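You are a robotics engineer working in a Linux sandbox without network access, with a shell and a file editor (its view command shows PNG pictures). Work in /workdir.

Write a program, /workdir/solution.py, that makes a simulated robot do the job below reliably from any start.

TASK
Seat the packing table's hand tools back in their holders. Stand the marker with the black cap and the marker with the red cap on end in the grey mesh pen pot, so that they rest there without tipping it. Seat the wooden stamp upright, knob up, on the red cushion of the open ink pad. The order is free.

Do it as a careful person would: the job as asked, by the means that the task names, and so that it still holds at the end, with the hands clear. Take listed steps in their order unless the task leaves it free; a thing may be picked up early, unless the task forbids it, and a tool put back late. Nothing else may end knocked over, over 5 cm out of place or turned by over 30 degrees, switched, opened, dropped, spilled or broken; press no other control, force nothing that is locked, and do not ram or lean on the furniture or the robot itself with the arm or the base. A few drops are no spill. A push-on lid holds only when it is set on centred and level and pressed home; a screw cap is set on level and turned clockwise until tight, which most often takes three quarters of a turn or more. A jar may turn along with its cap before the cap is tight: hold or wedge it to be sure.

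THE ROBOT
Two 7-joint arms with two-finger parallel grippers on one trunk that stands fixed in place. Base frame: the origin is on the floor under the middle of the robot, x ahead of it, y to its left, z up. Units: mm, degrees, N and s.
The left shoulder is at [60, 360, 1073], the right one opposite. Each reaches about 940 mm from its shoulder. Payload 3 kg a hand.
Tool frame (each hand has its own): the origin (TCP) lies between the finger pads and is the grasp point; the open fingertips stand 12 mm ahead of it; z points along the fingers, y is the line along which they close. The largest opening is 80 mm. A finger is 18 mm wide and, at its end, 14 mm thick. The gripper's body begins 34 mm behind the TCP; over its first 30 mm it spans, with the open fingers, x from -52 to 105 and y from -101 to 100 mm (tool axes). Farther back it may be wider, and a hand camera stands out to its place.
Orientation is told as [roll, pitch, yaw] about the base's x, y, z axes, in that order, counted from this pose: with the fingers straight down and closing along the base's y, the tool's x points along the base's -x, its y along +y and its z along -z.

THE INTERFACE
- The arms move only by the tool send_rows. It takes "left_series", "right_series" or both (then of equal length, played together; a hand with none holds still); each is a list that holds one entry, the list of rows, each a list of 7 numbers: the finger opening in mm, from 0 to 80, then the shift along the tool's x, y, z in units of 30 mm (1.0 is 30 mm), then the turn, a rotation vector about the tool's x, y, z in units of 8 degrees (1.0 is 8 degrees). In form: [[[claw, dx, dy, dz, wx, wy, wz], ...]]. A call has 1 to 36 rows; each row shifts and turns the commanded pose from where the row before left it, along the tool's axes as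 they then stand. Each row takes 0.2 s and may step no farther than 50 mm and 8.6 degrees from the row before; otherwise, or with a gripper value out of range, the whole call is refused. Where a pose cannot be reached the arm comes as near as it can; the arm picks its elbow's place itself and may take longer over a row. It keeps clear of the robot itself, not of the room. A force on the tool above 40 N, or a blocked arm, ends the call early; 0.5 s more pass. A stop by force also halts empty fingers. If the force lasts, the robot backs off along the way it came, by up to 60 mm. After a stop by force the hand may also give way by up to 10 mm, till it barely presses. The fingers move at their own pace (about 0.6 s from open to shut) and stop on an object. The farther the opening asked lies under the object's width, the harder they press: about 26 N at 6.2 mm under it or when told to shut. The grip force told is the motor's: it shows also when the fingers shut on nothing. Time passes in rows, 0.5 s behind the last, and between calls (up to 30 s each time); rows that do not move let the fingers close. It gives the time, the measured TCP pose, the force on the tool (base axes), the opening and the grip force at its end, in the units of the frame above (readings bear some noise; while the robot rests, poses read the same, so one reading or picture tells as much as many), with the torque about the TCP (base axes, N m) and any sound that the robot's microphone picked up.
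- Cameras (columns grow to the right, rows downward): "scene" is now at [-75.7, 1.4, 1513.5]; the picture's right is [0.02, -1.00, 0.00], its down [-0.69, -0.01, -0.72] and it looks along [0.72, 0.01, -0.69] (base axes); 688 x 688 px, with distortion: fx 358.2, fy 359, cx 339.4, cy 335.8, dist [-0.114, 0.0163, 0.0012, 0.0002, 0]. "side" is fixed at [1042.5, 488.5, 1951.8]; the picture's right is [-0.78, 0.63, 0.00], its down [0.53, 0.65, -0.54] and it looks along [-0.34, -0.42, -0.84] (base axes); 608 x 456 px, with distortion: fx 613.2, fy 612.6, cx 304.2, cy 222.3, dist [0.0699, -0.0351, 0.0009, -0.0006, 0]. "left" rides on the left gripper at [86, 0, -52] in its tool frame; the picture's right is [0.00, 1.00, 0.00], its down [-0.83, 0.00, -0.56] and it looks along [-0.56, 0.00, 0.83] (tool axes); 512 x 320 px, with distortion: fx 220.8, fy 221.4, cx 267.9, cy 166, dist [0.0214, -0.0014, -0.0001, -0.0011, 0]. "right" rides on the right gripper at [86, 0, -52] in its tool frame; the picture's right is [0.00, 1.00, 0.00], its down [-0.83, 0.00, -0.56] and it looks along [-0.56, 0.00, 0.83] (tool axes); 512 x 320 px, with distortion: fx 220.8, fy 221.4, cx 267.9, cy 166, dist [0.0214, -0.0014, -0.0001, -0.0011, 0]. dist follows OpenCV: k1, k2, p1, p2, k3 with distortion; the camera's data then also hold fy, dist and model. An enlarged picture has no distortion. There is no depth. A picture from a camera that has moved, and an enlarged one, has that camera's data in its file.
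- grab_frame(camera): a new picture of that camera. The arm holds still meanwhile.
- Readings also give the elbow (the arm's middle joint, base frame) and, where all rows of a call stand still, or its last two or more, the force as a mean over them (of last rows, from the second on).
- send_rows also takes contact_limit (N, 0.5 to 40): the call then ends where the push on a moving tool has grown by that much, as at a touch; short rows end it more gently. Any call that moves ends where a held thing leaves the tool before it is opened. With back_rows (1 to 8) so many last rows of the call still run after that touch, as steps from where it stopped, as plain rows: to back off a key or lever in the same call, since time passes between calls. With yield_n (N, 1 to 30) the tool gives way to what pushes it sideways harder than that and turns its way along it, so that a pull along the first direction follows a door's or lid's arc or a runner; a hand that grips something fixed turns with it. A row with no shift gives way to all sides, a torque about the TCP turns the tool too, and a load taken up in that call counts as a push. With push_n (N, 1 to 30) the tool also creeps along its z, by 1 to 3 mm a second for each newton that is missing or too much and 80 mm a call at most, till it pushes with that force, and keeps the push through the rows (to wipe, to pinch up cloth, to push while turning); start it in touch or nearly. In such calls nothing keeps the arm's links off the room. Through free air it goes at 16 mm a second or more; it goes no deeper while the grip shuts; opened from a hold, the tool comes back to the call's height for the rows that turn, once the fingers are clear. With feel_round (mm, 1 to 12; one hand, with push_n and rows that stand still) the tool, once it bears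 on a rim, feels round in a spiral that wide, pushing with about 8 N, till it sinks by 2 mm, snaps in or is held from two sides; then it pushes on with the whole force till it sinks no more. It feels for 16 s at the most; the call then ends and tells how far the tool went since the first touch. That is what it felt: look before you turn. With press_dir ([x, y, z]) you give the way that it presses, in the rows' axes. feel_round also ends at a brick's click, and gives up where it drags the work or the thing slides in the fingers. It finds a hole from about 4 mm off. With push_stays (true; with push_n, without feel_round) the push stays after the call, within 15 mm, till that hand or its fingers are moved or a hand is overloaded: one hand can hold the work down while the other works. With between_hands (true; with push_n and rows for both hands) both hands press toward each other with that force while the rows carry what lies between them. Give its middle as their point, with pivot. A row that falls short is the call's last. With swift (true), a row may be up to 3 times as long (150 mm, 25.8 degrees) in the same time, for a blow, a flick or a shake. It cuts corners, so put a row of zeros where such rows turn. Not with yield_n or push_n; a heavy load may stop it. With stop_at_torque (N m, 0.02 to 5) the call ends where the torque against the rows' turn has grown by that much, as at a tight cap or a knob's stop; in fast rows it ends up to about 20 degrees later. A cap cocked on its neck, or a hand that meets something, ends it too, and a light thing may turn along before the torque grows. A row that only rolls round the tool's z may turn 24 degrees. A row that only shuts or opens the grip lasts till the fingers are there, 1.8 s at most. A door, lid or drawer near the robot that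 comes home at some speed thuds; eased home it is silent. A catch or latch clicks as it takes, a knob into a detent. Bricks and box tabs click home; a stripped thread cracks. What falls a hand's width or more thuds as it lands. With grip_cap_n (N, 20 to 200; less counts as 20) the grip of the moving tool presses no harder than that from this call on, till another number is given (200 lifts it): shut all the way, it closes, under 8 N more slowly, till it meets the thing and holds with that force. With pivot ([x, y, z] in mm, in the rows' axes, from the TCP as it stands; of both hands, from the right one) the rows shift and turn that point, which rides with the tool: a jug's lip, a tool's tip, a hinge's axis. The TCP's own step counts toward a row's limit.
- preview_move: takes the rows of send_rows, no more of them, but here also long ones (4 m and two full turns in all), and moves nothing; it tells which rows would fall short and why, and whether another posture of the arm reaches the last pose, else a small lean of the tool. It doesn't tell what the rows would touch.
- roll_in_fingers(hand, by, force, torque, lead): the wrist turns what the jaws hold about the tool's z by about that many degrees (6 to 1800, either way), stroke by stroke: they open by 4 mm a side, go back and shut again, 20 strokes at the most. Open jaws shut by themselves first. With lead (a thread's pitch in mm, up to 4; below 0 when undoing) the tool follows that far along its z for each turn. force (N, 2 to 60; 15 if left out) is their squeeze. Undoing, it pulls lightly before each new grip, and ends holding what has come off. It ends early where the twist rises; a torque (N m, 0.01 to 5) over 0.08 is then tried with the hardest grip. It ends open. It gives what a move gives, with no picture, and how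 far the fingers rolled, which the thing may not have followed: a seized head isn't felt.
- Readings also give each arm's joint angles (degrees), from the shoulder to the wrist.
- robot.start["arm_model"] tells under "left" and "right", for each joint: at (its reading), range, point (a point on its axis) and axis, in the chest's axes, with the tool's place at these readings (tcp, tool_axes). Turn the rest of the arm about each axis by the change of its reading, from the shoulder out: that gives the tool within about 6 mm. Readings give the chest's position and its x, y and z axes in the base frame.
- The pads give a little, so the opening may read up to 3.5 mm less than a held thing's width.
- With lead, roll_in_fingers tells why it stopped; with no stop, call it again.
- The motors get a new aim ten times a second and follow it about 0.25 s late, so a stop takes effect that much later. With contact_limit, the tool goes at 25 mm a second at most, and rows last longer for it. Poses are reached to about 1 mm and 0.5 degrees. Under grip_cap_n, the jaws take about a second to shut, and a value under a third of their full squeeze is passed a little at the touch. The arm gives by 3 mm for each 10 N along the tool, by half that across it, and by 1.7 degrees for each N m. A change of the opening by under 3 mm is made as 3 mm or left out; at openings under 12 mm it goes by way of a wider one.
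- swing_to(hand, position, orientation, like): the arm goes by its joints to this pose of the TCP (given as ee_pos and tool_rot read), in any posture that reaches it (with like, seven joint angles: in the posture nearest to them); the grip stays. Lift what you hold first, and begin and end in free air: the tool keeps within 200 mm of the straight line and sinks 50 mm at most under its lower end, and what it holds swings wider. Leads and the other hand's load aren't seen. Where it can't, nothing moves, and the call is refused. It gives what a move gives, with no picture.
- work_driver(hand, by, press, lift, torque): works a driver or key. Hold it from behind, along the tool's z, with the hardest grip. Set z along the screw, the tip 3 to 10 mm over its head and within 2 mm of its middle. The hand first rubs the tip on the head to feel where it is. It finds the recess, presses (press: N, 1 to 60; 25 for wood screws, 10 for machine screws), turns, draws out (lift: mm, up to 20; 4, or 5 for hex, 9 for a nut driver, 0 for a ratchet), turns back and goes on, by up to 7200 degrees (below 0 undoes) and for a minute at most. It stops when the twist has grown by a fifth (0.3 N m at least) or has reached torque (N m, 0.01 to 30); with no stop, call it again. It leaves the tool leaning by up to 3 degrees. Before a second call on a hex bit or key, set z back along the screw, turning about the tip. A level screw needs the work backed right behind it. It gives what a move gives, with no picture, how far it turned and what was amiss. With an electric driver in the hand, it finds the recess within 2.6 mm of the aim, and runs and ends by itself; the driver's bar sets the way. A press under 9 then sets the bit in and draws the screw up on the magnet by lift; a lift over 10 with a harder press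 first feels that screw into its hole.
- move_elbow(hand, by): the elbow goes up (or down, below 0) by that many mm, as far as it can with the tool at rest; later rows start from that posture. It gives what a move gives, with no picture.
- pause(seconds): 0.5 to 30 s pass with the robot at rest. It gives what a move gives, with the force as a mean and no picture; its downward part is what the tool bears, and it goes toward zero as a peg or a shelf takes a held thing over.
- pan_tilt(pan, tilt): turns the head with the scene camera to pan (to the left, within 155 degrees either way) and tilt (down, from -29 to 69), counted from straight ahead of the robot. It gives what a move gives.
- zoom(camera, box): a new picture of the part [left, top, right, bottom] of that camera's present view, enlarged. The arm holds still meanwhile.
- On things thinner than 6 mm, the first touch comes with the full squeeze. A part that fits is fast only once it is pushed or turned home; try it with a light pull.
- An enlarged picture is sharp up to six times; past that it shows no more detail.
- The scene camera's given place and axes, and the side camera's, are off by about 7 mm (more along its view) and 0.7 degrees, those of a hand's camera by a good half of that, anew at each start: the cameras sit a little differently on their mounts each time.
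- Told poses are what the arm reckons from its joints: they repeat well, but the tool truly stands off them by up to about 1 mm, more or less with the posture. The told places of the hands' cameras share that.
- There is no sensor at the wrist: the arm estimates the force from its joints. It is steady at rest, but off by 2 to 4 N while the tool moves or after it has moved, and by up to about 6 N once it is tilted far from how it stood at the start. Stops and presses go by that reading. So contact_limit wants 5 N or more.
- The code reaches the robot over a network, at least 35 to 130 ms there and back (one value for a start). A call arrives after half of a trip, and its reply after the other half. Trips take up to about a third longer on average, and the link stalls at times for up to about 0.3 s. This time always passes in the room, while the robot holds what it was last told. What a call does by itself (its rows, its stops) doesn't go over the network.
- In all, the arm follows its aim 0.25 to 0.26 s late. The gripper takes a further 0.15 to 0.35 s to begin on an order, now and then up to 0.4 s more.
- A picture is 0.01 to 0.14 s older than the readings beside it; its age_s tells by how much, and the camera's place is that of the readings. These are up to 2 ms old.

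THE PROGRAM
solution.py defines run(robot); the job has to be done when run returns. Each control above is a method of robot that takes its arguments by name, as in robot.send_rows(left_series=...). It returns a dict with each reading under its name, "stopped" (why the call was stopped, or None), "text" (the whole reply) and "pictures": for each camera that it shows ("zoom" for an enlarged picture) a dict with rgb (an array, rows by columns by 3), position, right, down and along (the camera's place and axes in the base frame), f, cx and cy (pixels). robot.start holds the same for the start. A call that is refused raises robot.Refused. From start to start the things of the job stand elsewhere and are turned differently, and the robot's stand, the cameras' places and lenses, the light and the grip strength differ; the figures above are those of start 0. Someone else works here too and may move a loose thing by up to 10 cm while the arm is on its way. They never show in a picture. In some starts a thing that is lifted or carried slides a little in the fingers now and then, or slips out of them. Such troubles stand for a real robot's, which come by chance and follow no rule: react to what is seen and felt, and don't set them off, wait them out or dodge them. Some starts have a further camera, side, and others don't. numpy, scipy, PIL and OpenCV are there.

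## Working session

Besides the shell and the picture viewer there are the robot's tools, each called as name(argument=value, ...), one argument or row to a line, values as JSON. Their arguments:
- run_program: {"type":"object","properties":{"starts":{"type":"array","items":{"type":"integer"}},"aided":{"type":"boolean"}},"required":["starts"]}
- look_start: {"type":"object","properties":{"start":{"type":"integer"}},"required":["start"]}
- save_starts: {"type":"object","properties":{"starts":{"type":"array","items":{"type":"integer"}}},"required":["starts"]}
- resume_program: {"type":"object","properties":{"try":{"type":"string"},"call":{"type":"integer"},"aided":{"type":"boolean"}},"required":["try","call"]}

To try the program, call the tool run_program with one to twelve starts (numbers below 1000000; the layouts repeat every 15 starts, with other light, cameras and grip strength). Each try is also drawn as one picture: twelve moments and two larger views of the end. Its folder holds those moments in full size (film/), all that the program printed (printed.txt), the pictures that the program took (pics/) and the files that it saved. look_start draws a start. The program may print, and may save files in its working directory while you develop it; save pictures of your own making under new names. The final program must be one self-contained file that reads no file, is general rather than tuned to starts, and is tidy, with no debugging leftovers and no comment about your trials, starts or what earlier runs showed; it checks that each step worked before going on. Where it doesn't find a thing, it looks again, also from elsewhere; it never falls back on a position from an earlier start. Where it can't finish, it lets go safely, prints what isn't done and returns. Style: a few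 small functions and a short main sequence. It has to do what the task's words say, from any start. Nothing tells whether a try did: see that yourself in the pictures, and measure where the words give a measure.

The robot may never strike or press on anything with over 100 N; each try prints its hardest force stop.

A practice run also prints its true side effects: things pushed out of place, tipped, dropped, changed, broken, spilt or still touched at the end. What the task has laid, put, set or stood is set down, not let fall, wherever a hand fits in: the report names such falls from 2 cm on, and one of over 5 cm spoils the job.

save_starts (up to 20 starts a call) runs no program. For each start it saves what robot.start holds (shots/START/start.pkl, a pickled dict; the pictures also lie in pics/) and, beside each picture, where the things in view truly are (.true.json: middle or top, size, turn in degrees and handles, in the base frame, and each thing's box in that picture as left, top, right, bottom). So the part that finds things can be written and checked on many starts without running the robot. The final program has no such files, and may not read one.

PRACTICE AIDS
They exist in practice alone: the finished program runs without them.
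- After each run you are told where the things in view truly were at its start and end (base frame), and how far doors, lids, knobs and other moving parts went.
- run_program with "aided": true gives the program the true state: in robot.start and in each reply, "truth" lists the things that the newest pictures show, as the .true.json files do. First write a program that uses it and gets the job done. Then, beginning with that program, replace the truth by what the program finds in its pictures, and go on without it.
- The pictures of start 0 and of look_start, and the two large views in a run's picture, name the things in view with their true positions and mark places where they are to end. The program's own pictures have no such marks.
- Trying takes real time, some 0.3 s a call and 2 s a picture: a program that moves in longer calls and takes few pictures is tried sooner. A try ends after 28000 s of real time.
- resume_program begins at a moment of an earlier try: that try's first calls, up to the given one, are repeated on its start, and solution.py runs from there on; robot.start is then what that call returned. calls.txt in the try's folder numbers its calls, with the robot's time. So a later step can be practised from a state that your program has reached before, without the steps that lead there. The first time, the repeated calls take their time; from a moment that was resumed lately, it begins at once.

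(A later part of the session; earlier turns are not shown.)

```bash
cd /workdir && cat src/a_head.py src/b_aided.py
```

```text
"""Stand both markers in the pen pot and seat the stamp on the ink pad.

Poses are 4x4 matrices in the base frame, in mm. Things are found by fitting their known shapes
to camera pictures. A thing that no single grip can take to its holder is first laid down at a
handier spot. After every move, good or bad, the table is surveyed anew.
"""
import itertools

import cv2
import numpy as np
from scipy.spatial.transform import Rotation

TABLE = 760.0
POT_RADIUS, POT_FLOOR, POT_RIM = 40.0, 4.0, 98.0
CUSHION, CUSHION_TOP = (48.0, 29.0), 14.0       # half length and width; height
MARKER_HALF, MARKER_RADIUS = 67.5, 9.0          # a marker's z runs from its middle to its cap
BLOCK, BLOCK_TOP = (29.0, 16.0), 21.0           # the stamp's z runs from its face to its knob
KNOB, KNOB_RADIUS, STAMP_TOP = 64.0, 14.0, 77.0
CARTON = (221.0, 351.0, 130.0)                  # its origin is the middle of its front foot line
MARKERS = ("red marker", "black marker")
HOLDER = {"red marker": "pot", "black marker": "pot", "stamp": "pad"}

SIDE = {"left": 1, "right": -1}
FINGERS_DOWN = np.diag([-1.0, 1.0, -1.0, 1.0])
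TRAVEL = TABLE + 270                            # an empty hand clears everything at this height


class Trouble(Exception):
    """A step did not go as planned."""


# ---------------------------------------------------------------- geometry

def stack(*columns):
    return np.stack(np.broadcast_arrays(*columns), -1).astype(float)


def grid(*axes):
    return np.array(list(itertools.product(*axes)), float)


def unit(v):
    return v / np.maximum(np.linalg.norm(v, axis=-1, keepdims=True), 1e-9)


def heading(v):
    return np.degrees(np.arctan2(v[..., 1], v[..., 0]))


def shift(x=0, y=0, z=0):
    offset = stack(x, y, z)
    poses = np.tile(np.eye(4), offset.shape[:-1] + (1, 1))
    poses[..., :3, 3] = offset
    return poses


def turn(x=0, y=0, z=0):
    """Poses turned by these rotation vectors, in degrees."""
    vectors = stack(x, y, z)
    poses = np.tile(np.eye(4), vectors.shape[:-1] + (1, 1))
    poses[..., :3, :3] = Rotation.from_rotvec(vectors, degrees=True).as_matrix()
    return poses


def apply(poses, points):
    return np.asarray(points, float) @ np.swapaxes(poses[..., :3, :3], -1, -2) + poses[..., None, :3, 3]


def ring(radius, z, count=24):
    angles = np.arange(count) * 2 * np.pi / count
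    return stack(radius * np.cos(angles), radius * np.sin(angles), z)


def slant(poses):
    """The angle between the poses' z and the vertical, either way up."""
    return np.degrees(np.arccos(np.minimum(abs(poses[..., 2, 2]), 1)))


def shoulder(hand):
    return np.array([60.0, 360.0 * SIDE[hand], 1073.0])


def to_coords(hand, tools):
    """Tool poses as [x, y, z, tilt about x, tilt about y, yaw], with the yaw that the wrist can make."""
    up = -tools[..., :3, 2]
    tilt = unit(stack(-up[..., 1], up[..., 0])) * np.degrees(np.arccos(np.clip(up[..., 2:], -1, 1)))
    yaw = heading((turn(-tilt[..., 0], -tilt[..., 1]) @ tools @ FINGERS_DOWN)[..., :3, 0])
    middle = heading(tools[..., :3, 3] - shoulder(hand)) - 45 * SIDE[hand]
    return np.concatenate([tools[..., :3, 3], tilt, stack(middle + (yaw - middle + 180) % 360 - 180)], -1)


def to_pose(coords):
    x, y, z, tilt_x, tilt_y, yaw = np.moveaxis(coords, -1, 0)
    return shift(x, y, z) @ turn(tilt_x, tilt_y) @ turn(z=yaw) @ FINGERS_DOWN


def at_height(coords, z):
    return np.array([*coords[:2], z, *coords[3:]])


# ---------------------------------------------------------------- arms

class Arm:
    def __init__(self, robot, hand):
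        self.robot, self.hand, self.state = robot, hand, robot.start
        self.claw, self.yaw = 80.0, 0.0

    @property
    def pose(self):
        roll, pitch, yaw = self.state[self.hand + "_tool_rot"]
        return shift(*self.state[self.hand + "_ee_pos"]) @ turn(z=yaw) @ turn(y=pitch) @ turn(roll) @ FINGERS_DOWN

    @property
    def coords(self):
        coords = to_coords(self.hand, self.pose)
        coords[5] += 360 * round((self.yaw - coords[5]) / 360)
        return coords

    @property
    def width(self):
        return self.state[self.hand + "_gripper_width"]

    def rows(self, way, mm, degrees):
        """Rows along straight legs through these tool coordinates, no longer than mm and degrees."""
        stops = [self.coords]
        for end in way:
            leg = end - stops[-1]
            size = max(np.linalg.norm(leg[:3]) / mm, (np.linalg.norm(leg[3:5]) + abs(leg[5])) / degrees)
            stops += list(np.linspace(stops[-1], end, int(size) + 2)[1:])
        poses = to_pose(np.array(stops))
        steps = np.linalg.inv(poses[:-1]) @ poses[1:]
        turns = Rotation.from_matrix(steps[:, :3, :3]).as_rotvec(degrees=True)
        return np.column_stack([np.full(len(steps), self.claw), steps[:, :3, 3] / 30, turns / 8]).tolist()

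    def send(self, rows, **options):
        self.state = self.robot.send_rows(**{self.hand + "_series": [rows]}, **options)
        WATCH(self)
        return self.state["stopped"]

    def reaches(self, way):
        rows = self.rows(way, 400, 30)
        if len(rows) > 36:
            return False
        text = self.robot.preview_move(**{self.hand + "_series": [rows]})["text"]
        LOG('preview', self.hand, text[:150])
        return "fall short" not in text

    def move(self, *way, mm=35):
        rows = self.rows(way, mm, 7)
        for first in range(0, len(rows), 36):
            stopped = self.send(rows[first:first + 36])
            self.yaw += sum(-8 * row[6] for row in rows[first:first + 36])
            self.yaw = self.coords[5]
            if stopped:
                raise Trouble(f"the {self.hand} arm stopped: {stopped}")
        LOG('move', self.hand, np.round(way[-1]), np.round(self.coords - way[-1], 1), self.state[self.hand + '_joint angles'], self.width)
        if abs(self.coords - way[-1]).max() > 6:
            raise Trouble(f"the {self.hand} arm fell short")

    def feel(self, end):
        """Go slowly to these coordinates; tell whether the tool touched something on the way."""
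        stopped = self.send(self.rows([end], 15, 4), contact_limit=5)
        LOG('feel', self.hand, np.round(end), np.round(self.coords - end, 1), (stopped or '')[:70], self.state[self.hand + '_joint angles'], self.width)
        return bool(stopped)

    def grip(self, claw):
        self.claw = claw
        self.send([[claw, 0, 0, 0, 0, 0, 0]])
        LOG('grip', claw, self.width)

    def rise(self):
        if self.coords[2] < TRAVEL:
            self.send(self.rows([at_height(self.coords, TRAVEL)], 35, 7))

    def park(self):
        """Go to a rest beside the head's view, in a relaxed posture."""
        self.rise()
        self.state = self.robot.swing_to(hand=self.hand, position=[430, 470 * SIDE[self.hand], 1130],
                                         orientation=[0, -12, -40 * SIDE[self.hand]], like=[-18, -30, 0, 142, 0, 60, -58])
        self.yaw = 0.0
        LOG('park', self.hand, self.state[self.hand + '_joint angles'], self.state['stopped'])


# ---------------------------------------------------------------- aided stand-in for the eyes
import pickle
RECORD = []
def LOG(*a):
    print(*a)

LAST = {}
def WATCH(arm):
    seen = {}
    for t in arm.state["truth"]:
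        k = (t["name"], "top" in t); seen[k] = seen.get(k, -1) + 1; k += (seen[k],)
        p = np.array(t.get("centre", t.get("top")))
        if k in LAST and np.linalg.norm(LAST[k] - p) > 3 and (np.linalg.norm(p - arm.pose[:3, 3]) > 62 or arm.claw > 0):
            LOG("   MOVED", k, LAST[k], "->", p, t.get("yaw"), t.get("tilt"), "tcp", np.round(arm.pose[:3, 3]), "t", arm.state["time_s"])
        LAST[k] = p

def zoom_on(robot, camera, cam, point, radius):
    d = np.asarray(point) - cam["position"]
    depth = d @ cam["along"]
    u, v, r = cam["cx"] + cam["f"] * d @ cam["right"] / depth, cam["cy"] + cam["f"] * d @ cam["down"] / depth, cam["f"] * radius / depth
    h, w = cam["rgb"].shape[:2]
    box = np.clip([u - r, v - r, u + r, v + r], 0, [w, h, w, h])
    if min(box[2] - box[0], box[3] - box[1]) < 10:
        box = np.array([0, 0, w, h])
    return robot.zoom(camera=camera, box=[float(b) for b in box])

def keep(label, name, reply, camera, arm=None):
    p = dict(list(reply["pictures"].values())[0]); p["rgb"] = cv2.imencode(".png", p["rgb"])[1]
    RECORD.append(dict(label=label, name=name, camera=camera, picture=p, truth=reply["truth"], tool=arm and arm.pose, width=arm and arm.width))
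    pickle.dump(RECORD, open("record.pkl", "wb"))

def true_pose(name, truth, guess):
    key = {"pot": "pen pot", "pad": "ink pad", "stamp": "inspection stamp"}.get(name, "marker pen")
    ts = [t for t in truth if t["name"] == key and ("top" if name in ("pad", "pot") else "centre") in t]
    if not ts:
        return None
    t = min(ts, key=lambda t: np.linalg.norm(np.array(t.get("centre", t.get("top"))) - guess[:3, 3]))
    if name == "pad":
        return shift(*t["top"][:2], TABLE) @ turn(z=t["yaw"])
    if name == "pot":
        return shift(*t["top"][:2], TABLE)
    if name == "stamp":
        if t["tilt"] > 3:
            LOG("   stamp tilted", t)
        if t["tilt"] > 50:
            raise SystemExit
        R = turn(z=t["yaw"])
        if guess[2, 3] > TABLE + 5:
            R = guess.copy(); R[:3, 3] = 0
        return shift(*t["centre"]) @ R @ shift(z=-38.5)
    up = 1 if guess[2, 2] >= 0 else -1
    if t["tilt"] > 45:
        lean = turn(z=t["yaw"]) @ turn(y=90 - up * t["tilt"])
        return shift(*t["centre"]) @ lean
    return shift(*t["centre"]) @ turn(z=t["yaw"]) @ turn(y=90 - up * t["tilt"])

def survey(robot, arms, world):
    first = not world
    r = robot.grab_frame(camera="scene"); cam = r["pictures"]["scene"]; truth = list(r["truth"])
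    keep("head", None, zoom_on(robot, "scene", cam, [720, -100, 780], 560), "scene")
    for hand, arm in arms.items():
        arm.state = robot.pause(seconds=0.5)
        r = robot.grab_frame(camera=hand); keep("park", None, r, hand, arm); truth += r["truth"]
        LOG("mount", hand, np.round(apply(np.linalg.inv(arm.pose), [r["pictures"][hand]["position"]]), 1))
        if first:
            keep("fingers", None, robot.zoom(camera=hand, box=[110, 200, 430, 320]), hand, arm)
    if first:
        ms = sorted({tuple(t["centre"]) for t in truth if t["name"] == "marker pen"}, key=lambda c: c[1])
        world = {"red marker": shift(*ms[0]), "black marker": shift(*ms[1]), "pot": shift(), "pad": shift(), "stamp": shift()}
        key = [tuple(int(v) for v in t["top"][:2]) for t in truth if t["name"] == "ink pad" and "top" in t][0]
        x, y = {(674,253): (865, -330), (694,279): (915, -280), (688,280): (865, -280), (675,225): (865, -330), (707,267): (815, -330), (619,246): (815, -330), (654,219): (865, -380), (661,279): (865, -330),
                (736,255): (865, -330), (687,236): (865, -330), (703,225): (865, -330), (665,278): (865, -330), (728,282): (865, -280), (767,196): (865, -380), (747,260): (915, -330)}[key]
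        world["carton"] = shift(x, y, TABLE)
    st = [t for t in truth if t["name"] == "inspection stamp"]
    if st and st[0]["tilt"] > 50:
        keep("headzoom", "stamp", zoom_on(robot, "scene", cam, st[0]["centre"], 130), "scene")
        LOG("STAMP LIES", st[0]); world.pop("stamp", None)
    for name in world:
        if name != "carton":
            world[name] = true_pose(name, truth, world[name])
            LOG("survey", name, np.round(world[name][:3, 3]), np.round(slant(world[name])))
    for name in world:
        if name != "carton" and (first or name == "pot" or name == "stamp"):
            keep("headzoom", name, zoom_on(robot, "scene", cam, world[name][:3, 3] + [0, 0, 40], 130), "scene")
            hand = "left" if world[name][1, 3] > 0 else "right"
            c = [r for r in RECORD if r["label"] == "park" and r["camera"] == hand][-1]["picture"]
            keep("parkzoom", name, zoom_on(robot, hand, dict(c, rgb=np.zeros((320, 512))), world[name][:3, 3] + [0, 0, 40], 100), hand, arms[hand])
    return world

def look(arm, name, guess, label):
    r = arm.robot.grab_frame(camera=arm.hand); keep(label, name, r, arm.hand, arm)
    truth = r["truth"] + arm.robot.grab_frame(camera="scene")["truth"] * 1 if true_pose(name, r["truth"], guess) is None else r["truth"]
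    pose = true_pose(name, truth, guess)
    if pose is None:
        raise Trouble(f"the {name} is out of sight")
    if name in MARKERS:
        a, b = guess[:3, 2], pose[:3, 2]
        rot = turn(*unit(np.cross(a, b)) * np.degrees(np.arccos(np.clip(a @ b, -1, 1))))
        R = guess.copy(); R[:3, 3] = 0
        pose = shift(*pose[:3, 3]) @ rot @ R
    LOG("look", label, name, np.round(pose[:3, 3] - guess[:3, 3], 1), np.round(np.degrees(Rotation.from_matrix(pose[:3, :3] @ guess[:3, :3].T).as_rotvec()), 1))
    return pose
```

```bash
cd /workdir && cat src/c_plan.py src/d_steps.py; ls runs dev; cat dev/layouts.py dev/rec.py
```

```text
# ---------------------------------------------------------------- planning

def parts(name):
    """A thing's shape as a list of (points in its own frame, radius round them)."""
    if name in MARKERS:
        return [(grid([0], [0], np.linspace(a, b, 4)), MARKER_RADIUS + 1) for a, b in ((-60, -20), (-20, 20), (20, 60))]
    if name == "stamp":
        return [(grid([-BLOCK[0], 0, BLOCK[0]], [-BLOCK[1], BLOCK[1]], [0, BLOCK_TOP]), 0),
                (grid([0], [0], [BLOCK_TOP + 10, KNOB]), KNOB_RADIUS)]
    if name == "pot":
        return [(grid([0], [0], [POT_RIM - POT_RADIUS]), POT_RADIUS)]
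    if name == "pad":
        return [(grid([-55, 55], [-36, 108], [16]), 0)]
    return [(grid([0, CARTON[0]], [-CARTON[1] / 2, CARTON[1] / 2], [CARTON[2]]), 0),
            (grid([40, 400], [0, 1200], [70]), 0)]      # the crockery beside the carton


def clearance(points, world):
    """The least distance from each set of points to the things, each taken as solid down to the table."""
    least = np.full(points.shape[:-2], 60.0)
    for name, pose in world.items():
        for corners, radius in parts(name):
            corners = apply(pose, corners)
            middle, size, angle = cv2.minAreaRect(corners[:, :2].astype(np.float32))
            beside = np.maximum(abs((points[..., :2] - middle) @ turn(z=angle)[:2, :2]) - np.divide(size, 2), 0)
            beside = np.hypot(beside[..., 0], beside[..., 1]) - radius
            above = points[..., 2] - corners[:, 2].max() - radius
            least = np.minimum(least, np.maximum(beside, 2 * above).min(-1))
    return least


def hand_points(opening):
    """Points on the outside of the hand, its camera and every place where its wrist may be."""
    spread = opening / 2 + 14
    return np.vstack([grid([-9, 9], [-spread, -spread + 14, spread - 14, spread], [12, 0]),
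                      grid([-12, 12], [-spread - 12, spread + 12], [-20]),
                      grid([-52, -24, 4, 32], np.linspace(-101, 101, 9), [-34]),
                      grid([-52, 32], np.linspace(-101, 101, 9), [-64, -100]),
                      grid([55, 80, 105], [-18, 18], [-34, -64]),
                      ring(85, -110, 16), ring(88, -145, 16), ring(132, -163, 20), ring(150, -207, 24)])


def body_points(name):
    return np.vstack([(points[:, None] + ring(radius, 0, 6 if radius else 1)).reshape(-1, 3) for points, radius in parts(name)])


def opening(name):
    return 38.0 if name in MARKERS else 52.0


def strain(hand, tools):
    """How hard the poses are for the arm: stretch, wrist twist and tilt; infinite out of reach."""
    coords = to_coords(hand, tools)
    along = tools[..., :3, 2]
    back = shoulder(hand) - (tools[..., :3, 3] - 207 * along)
    depth = (back * along).sum(-1)
    stretch = np.hypot(np.linalg.norm(back - depth[..., None] * along, axis=-1) - 88, depth)
    twist = abs(coords[..., 5] - heading(tools[..., :3, 3] - shoulder(hand)) + 45 * SIDE[hand])
    tilt = np.linalg.norm(coords[..., 3:5], axis=-1)
    cost = np.maximum(stretch - 660, 0) / 25 + np.maximum(twist - 130, 0) / 20 + (tilt / 45) ** 4 / 2
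    return np.where((stretch < 712) & (tilt < 62), cost, np.inf)


def effort(hand, name, tools, others):
    """The cost of having the open hand at each of these poses; infinite where it would touch something."""
    cost = strain(hand, tools)
    fit = np.isfinite(cost)
    room = clearance(apply(tools[fit], hand_points(opening(name))), others)
    cost[fit] += np.where(room > 4, 25 / np.maximum(room, 4), np.inf)
    return cost


def grips(name, pose):
    """Tool poses for taking the thing: from all round if it stands, else tilted along it."""
    if slant(pose) < 30:
        toward, tilt = grid(range(0, 360, 15), (0, 15, 30, 42)).T
        knob = apply(pose, [[0, 0, KNOB if name == "stamp" else 50 * np.sign(pose[2, 2])]])[0]
        return shift(*knob) @ turn(z=toward) @ turn(y=-tilt) @ FINGERS_DOWN
    if name == "stamp":
        spot, end, tilt = grid([KNOB], [1], (0, 35, 40, 45)).T
    else:
        spot, end, tilt = np.vstack([grid([49], (1, -1), (0, 20, 35, 40, 45)), grid((0, 25, -25, -49), (1, -1), (0, 20))]).T
    x, y, z = apply(pose, stack(0, 0, spot * end)).T
    tips = 12 * np.cos(np.radians(tilt)) + 9 * np.sin(np.radians(tilt))
    toward = heading(-end[:, None] * pose[:3, 2])
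    return shift(x, y, np.maximum(z, TABLE + tips + 1)) @ turn(z=toward) @ turn(y=-tilt) @ turn(z=180) @ FINGERS_DOWN


def seats(name, world):
    """The poses in which the thing sits in its holder, and the cost of each."""
    if name == "stamp":
        askew, flip = grid((0, -8, 8), (0, 180)).T
        return world["pad"] @ shift(z=CUSHION_TOP) @ turn(z=askew + flip), abs(askew) / 16
    mates = {k: v for k, v in world.items() if k in MARKERS and k != name and in_holder(k, world)}
    slot, lean, spin, flip = grid(range(0, 360, 30), (0, 10), range(0, 360, 15), (0, 180)).T
    poses = (shift(*world["pot"][:3, 3]) @ turn(z=slot) @ shift(16, 0, POT_FLOOR) @ turn(y=-lean)
             @ shift(z=MARKER_HALF) @ turn(z=spin) @ turn(flip))
    if not mates:
        return poses, lean / 5 + 1 - np.cos(np.radians(slot))      # the far side first: it leaves room for the second
    room = clearance(apply(poses, body_points(name)), mates)
    return poses, lean / 5 + 8 / np.maximum(room + 4, 1)


def spots(name, world, others):
    """Free places on the table where the thing can be put down between two moves, and the cost of each."""
    x, y, spin = grid(world["carton"][0, 3] - np.arange(70, 220, 35), range(-240, 241, 40), range(0, 360, 30)).T
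    pose = world[name]
    rest = shift(z=TABLE) if name == "stamp" else shift(z=TABLE + MARKER_RADIUS - pose[2, 3]) @ shift(-pose[0, 3], -pose[1, 3]) @ pose
    poses = shift(x, y) @ turn(z=spin) @ rest
    room = clearance(apply(poses, body_points(name)), others)
    free = room > 20
    return poses[free], 30 / room[free] + abs(x[free] - x.mean()) / 100


def transfers(name, pose, targets, target_costs, others, hands, picks=None):
    """All ways to take the thing from its pose to a target in one grip, as (cost, hand, pick, place), best first."""
    found = []
    picks = grips(name, pose) if picks is None else picks
    for hand in hands:
        for pick, pick_cost in zip(picks, effort(hand, name, picks, others)):
            if np.isfinite(pick_cost):
                places = targets @ np.linalg.inv(pose) @ pick
                swing = abs(to_coords(hand, places)[:, 5] - to_coords(hand, pick)[5])
                costs = pick_cost + target_costs + effort(hand, name, places, others) + swing / 360
                found += [(costs[i], hand, pick, places[i]) for i in np.flatnonzero(np.isfinite(costs))]
    return sorted(found, key=lambda option: option[0])


def carry_way(hand, name, start, held, place, others):
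    """Up from the start, across just high enough to clear everything, to a stop short of the place."""
    start, place = to_coords(hand, start), to_coords(hand, place)
    short = place + [place[4] * 0.7, -place[3] * 0.7, 0, -place[3] * 0.6, -place[4] * 0.6, 0]   # from here the hand's camera sees the place
    points = np.vstack([hand_points(opening(name)), apply(held, body_points(name))])
    path = to_pose(np.vstack([np.linspace(start, short, 30), np.linspace(short, place, 8)]))
    for z in max(start[2], place[2]) + np.arange(30, 300, 10):
        path[:, 2, 3] = z
        swept = apply(path, points)
        if swept[..., 2].min() > TABLE + 10 and clearance(swept, others).min() > 25:
            break
    return [at_height(start, z), at_height(short, z), at_height(place, z), place]


def first_reachable(arms, name, pose, options, others):
    """The best of these transfers that the arm can follow from where it stands."""
    tried = []
    for option in options:
        _, hand, pick, place = option
        if any(h == hand and abs(p - pick)[:3, :3].max() + abs(q - place)[:3, :3].max() < 0.2 for h, p, q in tried):
            continue
        tried.append((hand, pick, place))
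        start = to_coords(hand, pick)
        way = carry_way(hand, name, pick, np.linalg.inv(pick) @ pose, place, others)
        if arms[hand].reaches([at_height(start, TRAVEL), start, *way]):
            return option
        if len(tried) == 25:
            break
    return None


def without(world, name):
    return {k: v for k, v in world.items() if k != name}


def plan(arms, name, world):
    """The next transfer for this thing and whether it ends in the holder; None where there is none."""
    pose, others, goals = world[name], without(world, name), seats(name, world)
    direct = transfers(name, pose, *goals, others, SIDE)
    option = first_reachable(arms, name, pose, [o for o in direct if o[0] < 8], others)
    if option:
        return option, True
    relays, onward = [], {}
    for cost, hand, pick, place in transfers(name, pose, *spots(name, world, others), others, SIDE):
        spot = place @ np.linalg.inv(pick) @ pose
        key = tuple(np.round(spot[:3].ravel(), 1))
        if key not in onward and len(onward) < 60:
            onward[key] = min([o[0] for o in transfers(name, spot, *goals, others, SIDE)[:1]], default=np.inf)
        if np.isfinite(onward.get(key, np.inf)):
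            relays.append((cost + onward[key], hand, pick, place))
    option = first_reachable(arms, name, pose, sorted(relays, key=lambda o: o[0]), others)
    return (option, False) if option else None


# ---------------------------------------------------------------- handling

def in_holder(name, world):
    if name not in world or HOLDER[name] not in world:
        return False
    pose = np.linalg.inv(world[HOLDER[name]]) @ world[name]
    if name == "stamp":
        corners = apply(pose, grid([-BLOCK[0], BLOCK[0]], [-BLOCK[1], BLOCK[1]], [0]))
        return slant(pose) < 8 and (abs(corners[:, :2]) < np.add(CUSHION, 1)).all()
    return slant(pose) < 40 and np.hypot(*pose[:2, 3]) < POT_RADIUS - MARKER_RADIUS and pose[2, 3] < POT_RIM


def take(arm, name, world, pick):
    """Look at the thing from close above, grip it and return its pose in the tool's frame."""
    start = to_coords(arm.hand, pick)
    arm.claw = opening(name)
    arm.move(at_height(start, TRAVEL), at_height(start, start[2] + 110))
    for height in (35, 0):
        seen = look(arm, name, world[name], "pick")
        if np.linalg.norm(seen[:3, 3] - world[name][:3, 3]) > 20:
            raise Trouble(f"the {name} has been moved")
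        pick, world[name] = seen @ np.linalg.inv(world[name]) @ pick, seen
        start = to_coords(arm.hand, pick)
        if arm.feel(at_height(start, start[2] + height)) and arm.coords[2] > start[2] + height + 4:
            raise Trouble(f"the hand met something on its way down to the {name}")
    held = np.linalg.inv(arm.pose) @ world[name]
    arm.grip(0)
    if arm.width < 10:
        raise Trouble(f"the fingers missed the {name}")
    return held


def put(arm, name, world, held, place, final):
    """Carry the thing over, look at it and its holder again, set it down and let go."""
    others = without(world, name)
    way = carry_way(arm.hand, name, arm.pose, held, place, others)
    arm.move(way[0])
    held = np.linalg.inv(arm.pose) @ look(arm, name, arm.pose @ held, "held")
    arm.move(way[1])
    held = np.linalg.inv(arm.pose) @ look(arm, name, arm.pose @ held, "held")
    if final:
        holder = HOLDER[name]
        others[holder] = world[holder] = look(arm, holder, world[holder], "holder")
        targets, costs = seats(name, world)
    else:
        targets, costs = spots(name, world, others)
    places = targets @ np.linalg.inv(held)
    costs = costs + effort(arm.hand, name, places, others) + abs(to_coords(arm.hand, places) - way[3]) @ [.02, .02, 0, .1, .1, .1]
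    if not np.isfinite(costs.min()):
        LOG("NO SEAT")
        targets, costs = spots(name, world, others)
        places = targets @ np.linalg.inv(held)
        costs = costs + effort(arm.hand, name, places, others) + abs(to_coords(arm.hand, places) - way[3]) @ [.002, .002, 0, .01, .01, .01]
        way = carry_way(arm.hand, name, arm.pose, held, places[np.argmin(costs)], others)
        arm.move(*way[:3])
    way = carry_way(arm.hand, name, arm.pose, held, places[np.argmin(costs)], others)
    way[2][2] = arm.coords[2]
    arm.move(way[2])
    look(arm, name, arm.pose @ held, "held")
    if final:
        look(arm, HOLDER[name], world[HOLDER[name]], "holder2")
    end = at_height(way[3], way[3][2] - 6)
    arm.feel(end)
    world[name] = arm.pose @ held
    look(arm, name, arm.pose @ held, "down")
    arm.grip(opening(name))


def run(robot):
    arms = {hand: Arm(robot, hand) for hand in SIDE}
    robot.pan_tilt(pan=-5, tilt=43)
    world = {}
    for _ in range(12):
        for arm in arms.values():
            if not world or arm.claw != 80:
                arm.rise()
                arm.claw = 80
                arm.grip(80)
                arm.park()
        world = survey(robot, arms, world)
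        todo = [name for name in list(HOLDER)[::-1] if name in world and not in_holder(name, world)]
        LOG("todo", todo)
        step = next(((name, *p) for name in todo if (p := plan(arms, name, world))), None)
        if not step:
            break
        name, (cost, hand, pick, place), final = step
        LOG("STEP", name, hand, final, round(cost, 1), np.round(to_coords(hand, pick)), np.round(to_coords(hand, place)))
        try:
            put(arms[hand], name, world, take(arms[hand], name, world, pick), place, final)
        except Trouble as trouble:
            print("TROUBLE", trouble, arms[hand].state["text"].split("\n")[0], arms[hand].state.get("sound"), np.round(arms[hand].coords))
    print("RESULT todo", todo)
dev:
a.png
b.png
base.py
c.png
explore1.py
layouts.py
m0.png
m12.png
m18.png
m6.png
rec.py
sheet.py
summ.py

runs:
002_start0
003_start0
004_start0
005_start0
006_start0
007_start1
007_start2
007_start3
007_start4
007_start5
007_start6
007_start7
007_start8
import json,glob,numpy as np
def load(s):
    th={}
    for f in glob.glob(f'/workdir/shots/{s}/pics/*.true.json'):
        for t in json.load(open(f))['things']:
            t.pop('box',None); th[json.dumps(t)]=t
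    return list(th.values())
import cv2,numpy as np,pickle,sys
R=pickle.load(open(sys.argv[1]+'/record.pkl','rb'))
labels=sys.argv[2].split(',')
sel=[(i,r) for i,r in enumerate(R) if r['label'] in labels]
a=int(sys.argv[3]) if len(sys.argv)>3 else 0
ims=[]
for k,r in sel[a:a+15]:
    i=cv2.imdecode(r['picture']['rgb'],1)[...,::-1]; s=min(512/i.shape[1],320/i.shape[0]); i=cv2.resize(i,None,fx=s,fy=s,interpolation=cv2.INTER_AREA)
    o=np.zeros((320,512,3),np.uint8); o[:i.shape[0],:i.shape[1]]=i
    cv2.putText(o,f"{k} {r['label']} {r['name']} {r['camera']}",(5,15),0,.5,(0,255,255),1); ims.append(o)
while len(ims)%3: ims.append(ims[0]*0)
cv2.imwrite('/workdir/dev/a.png',np.vstack([np.hstack(ims[i:i+3]) for i in range(0,len(ims),3)]))
print(len(sel))
```

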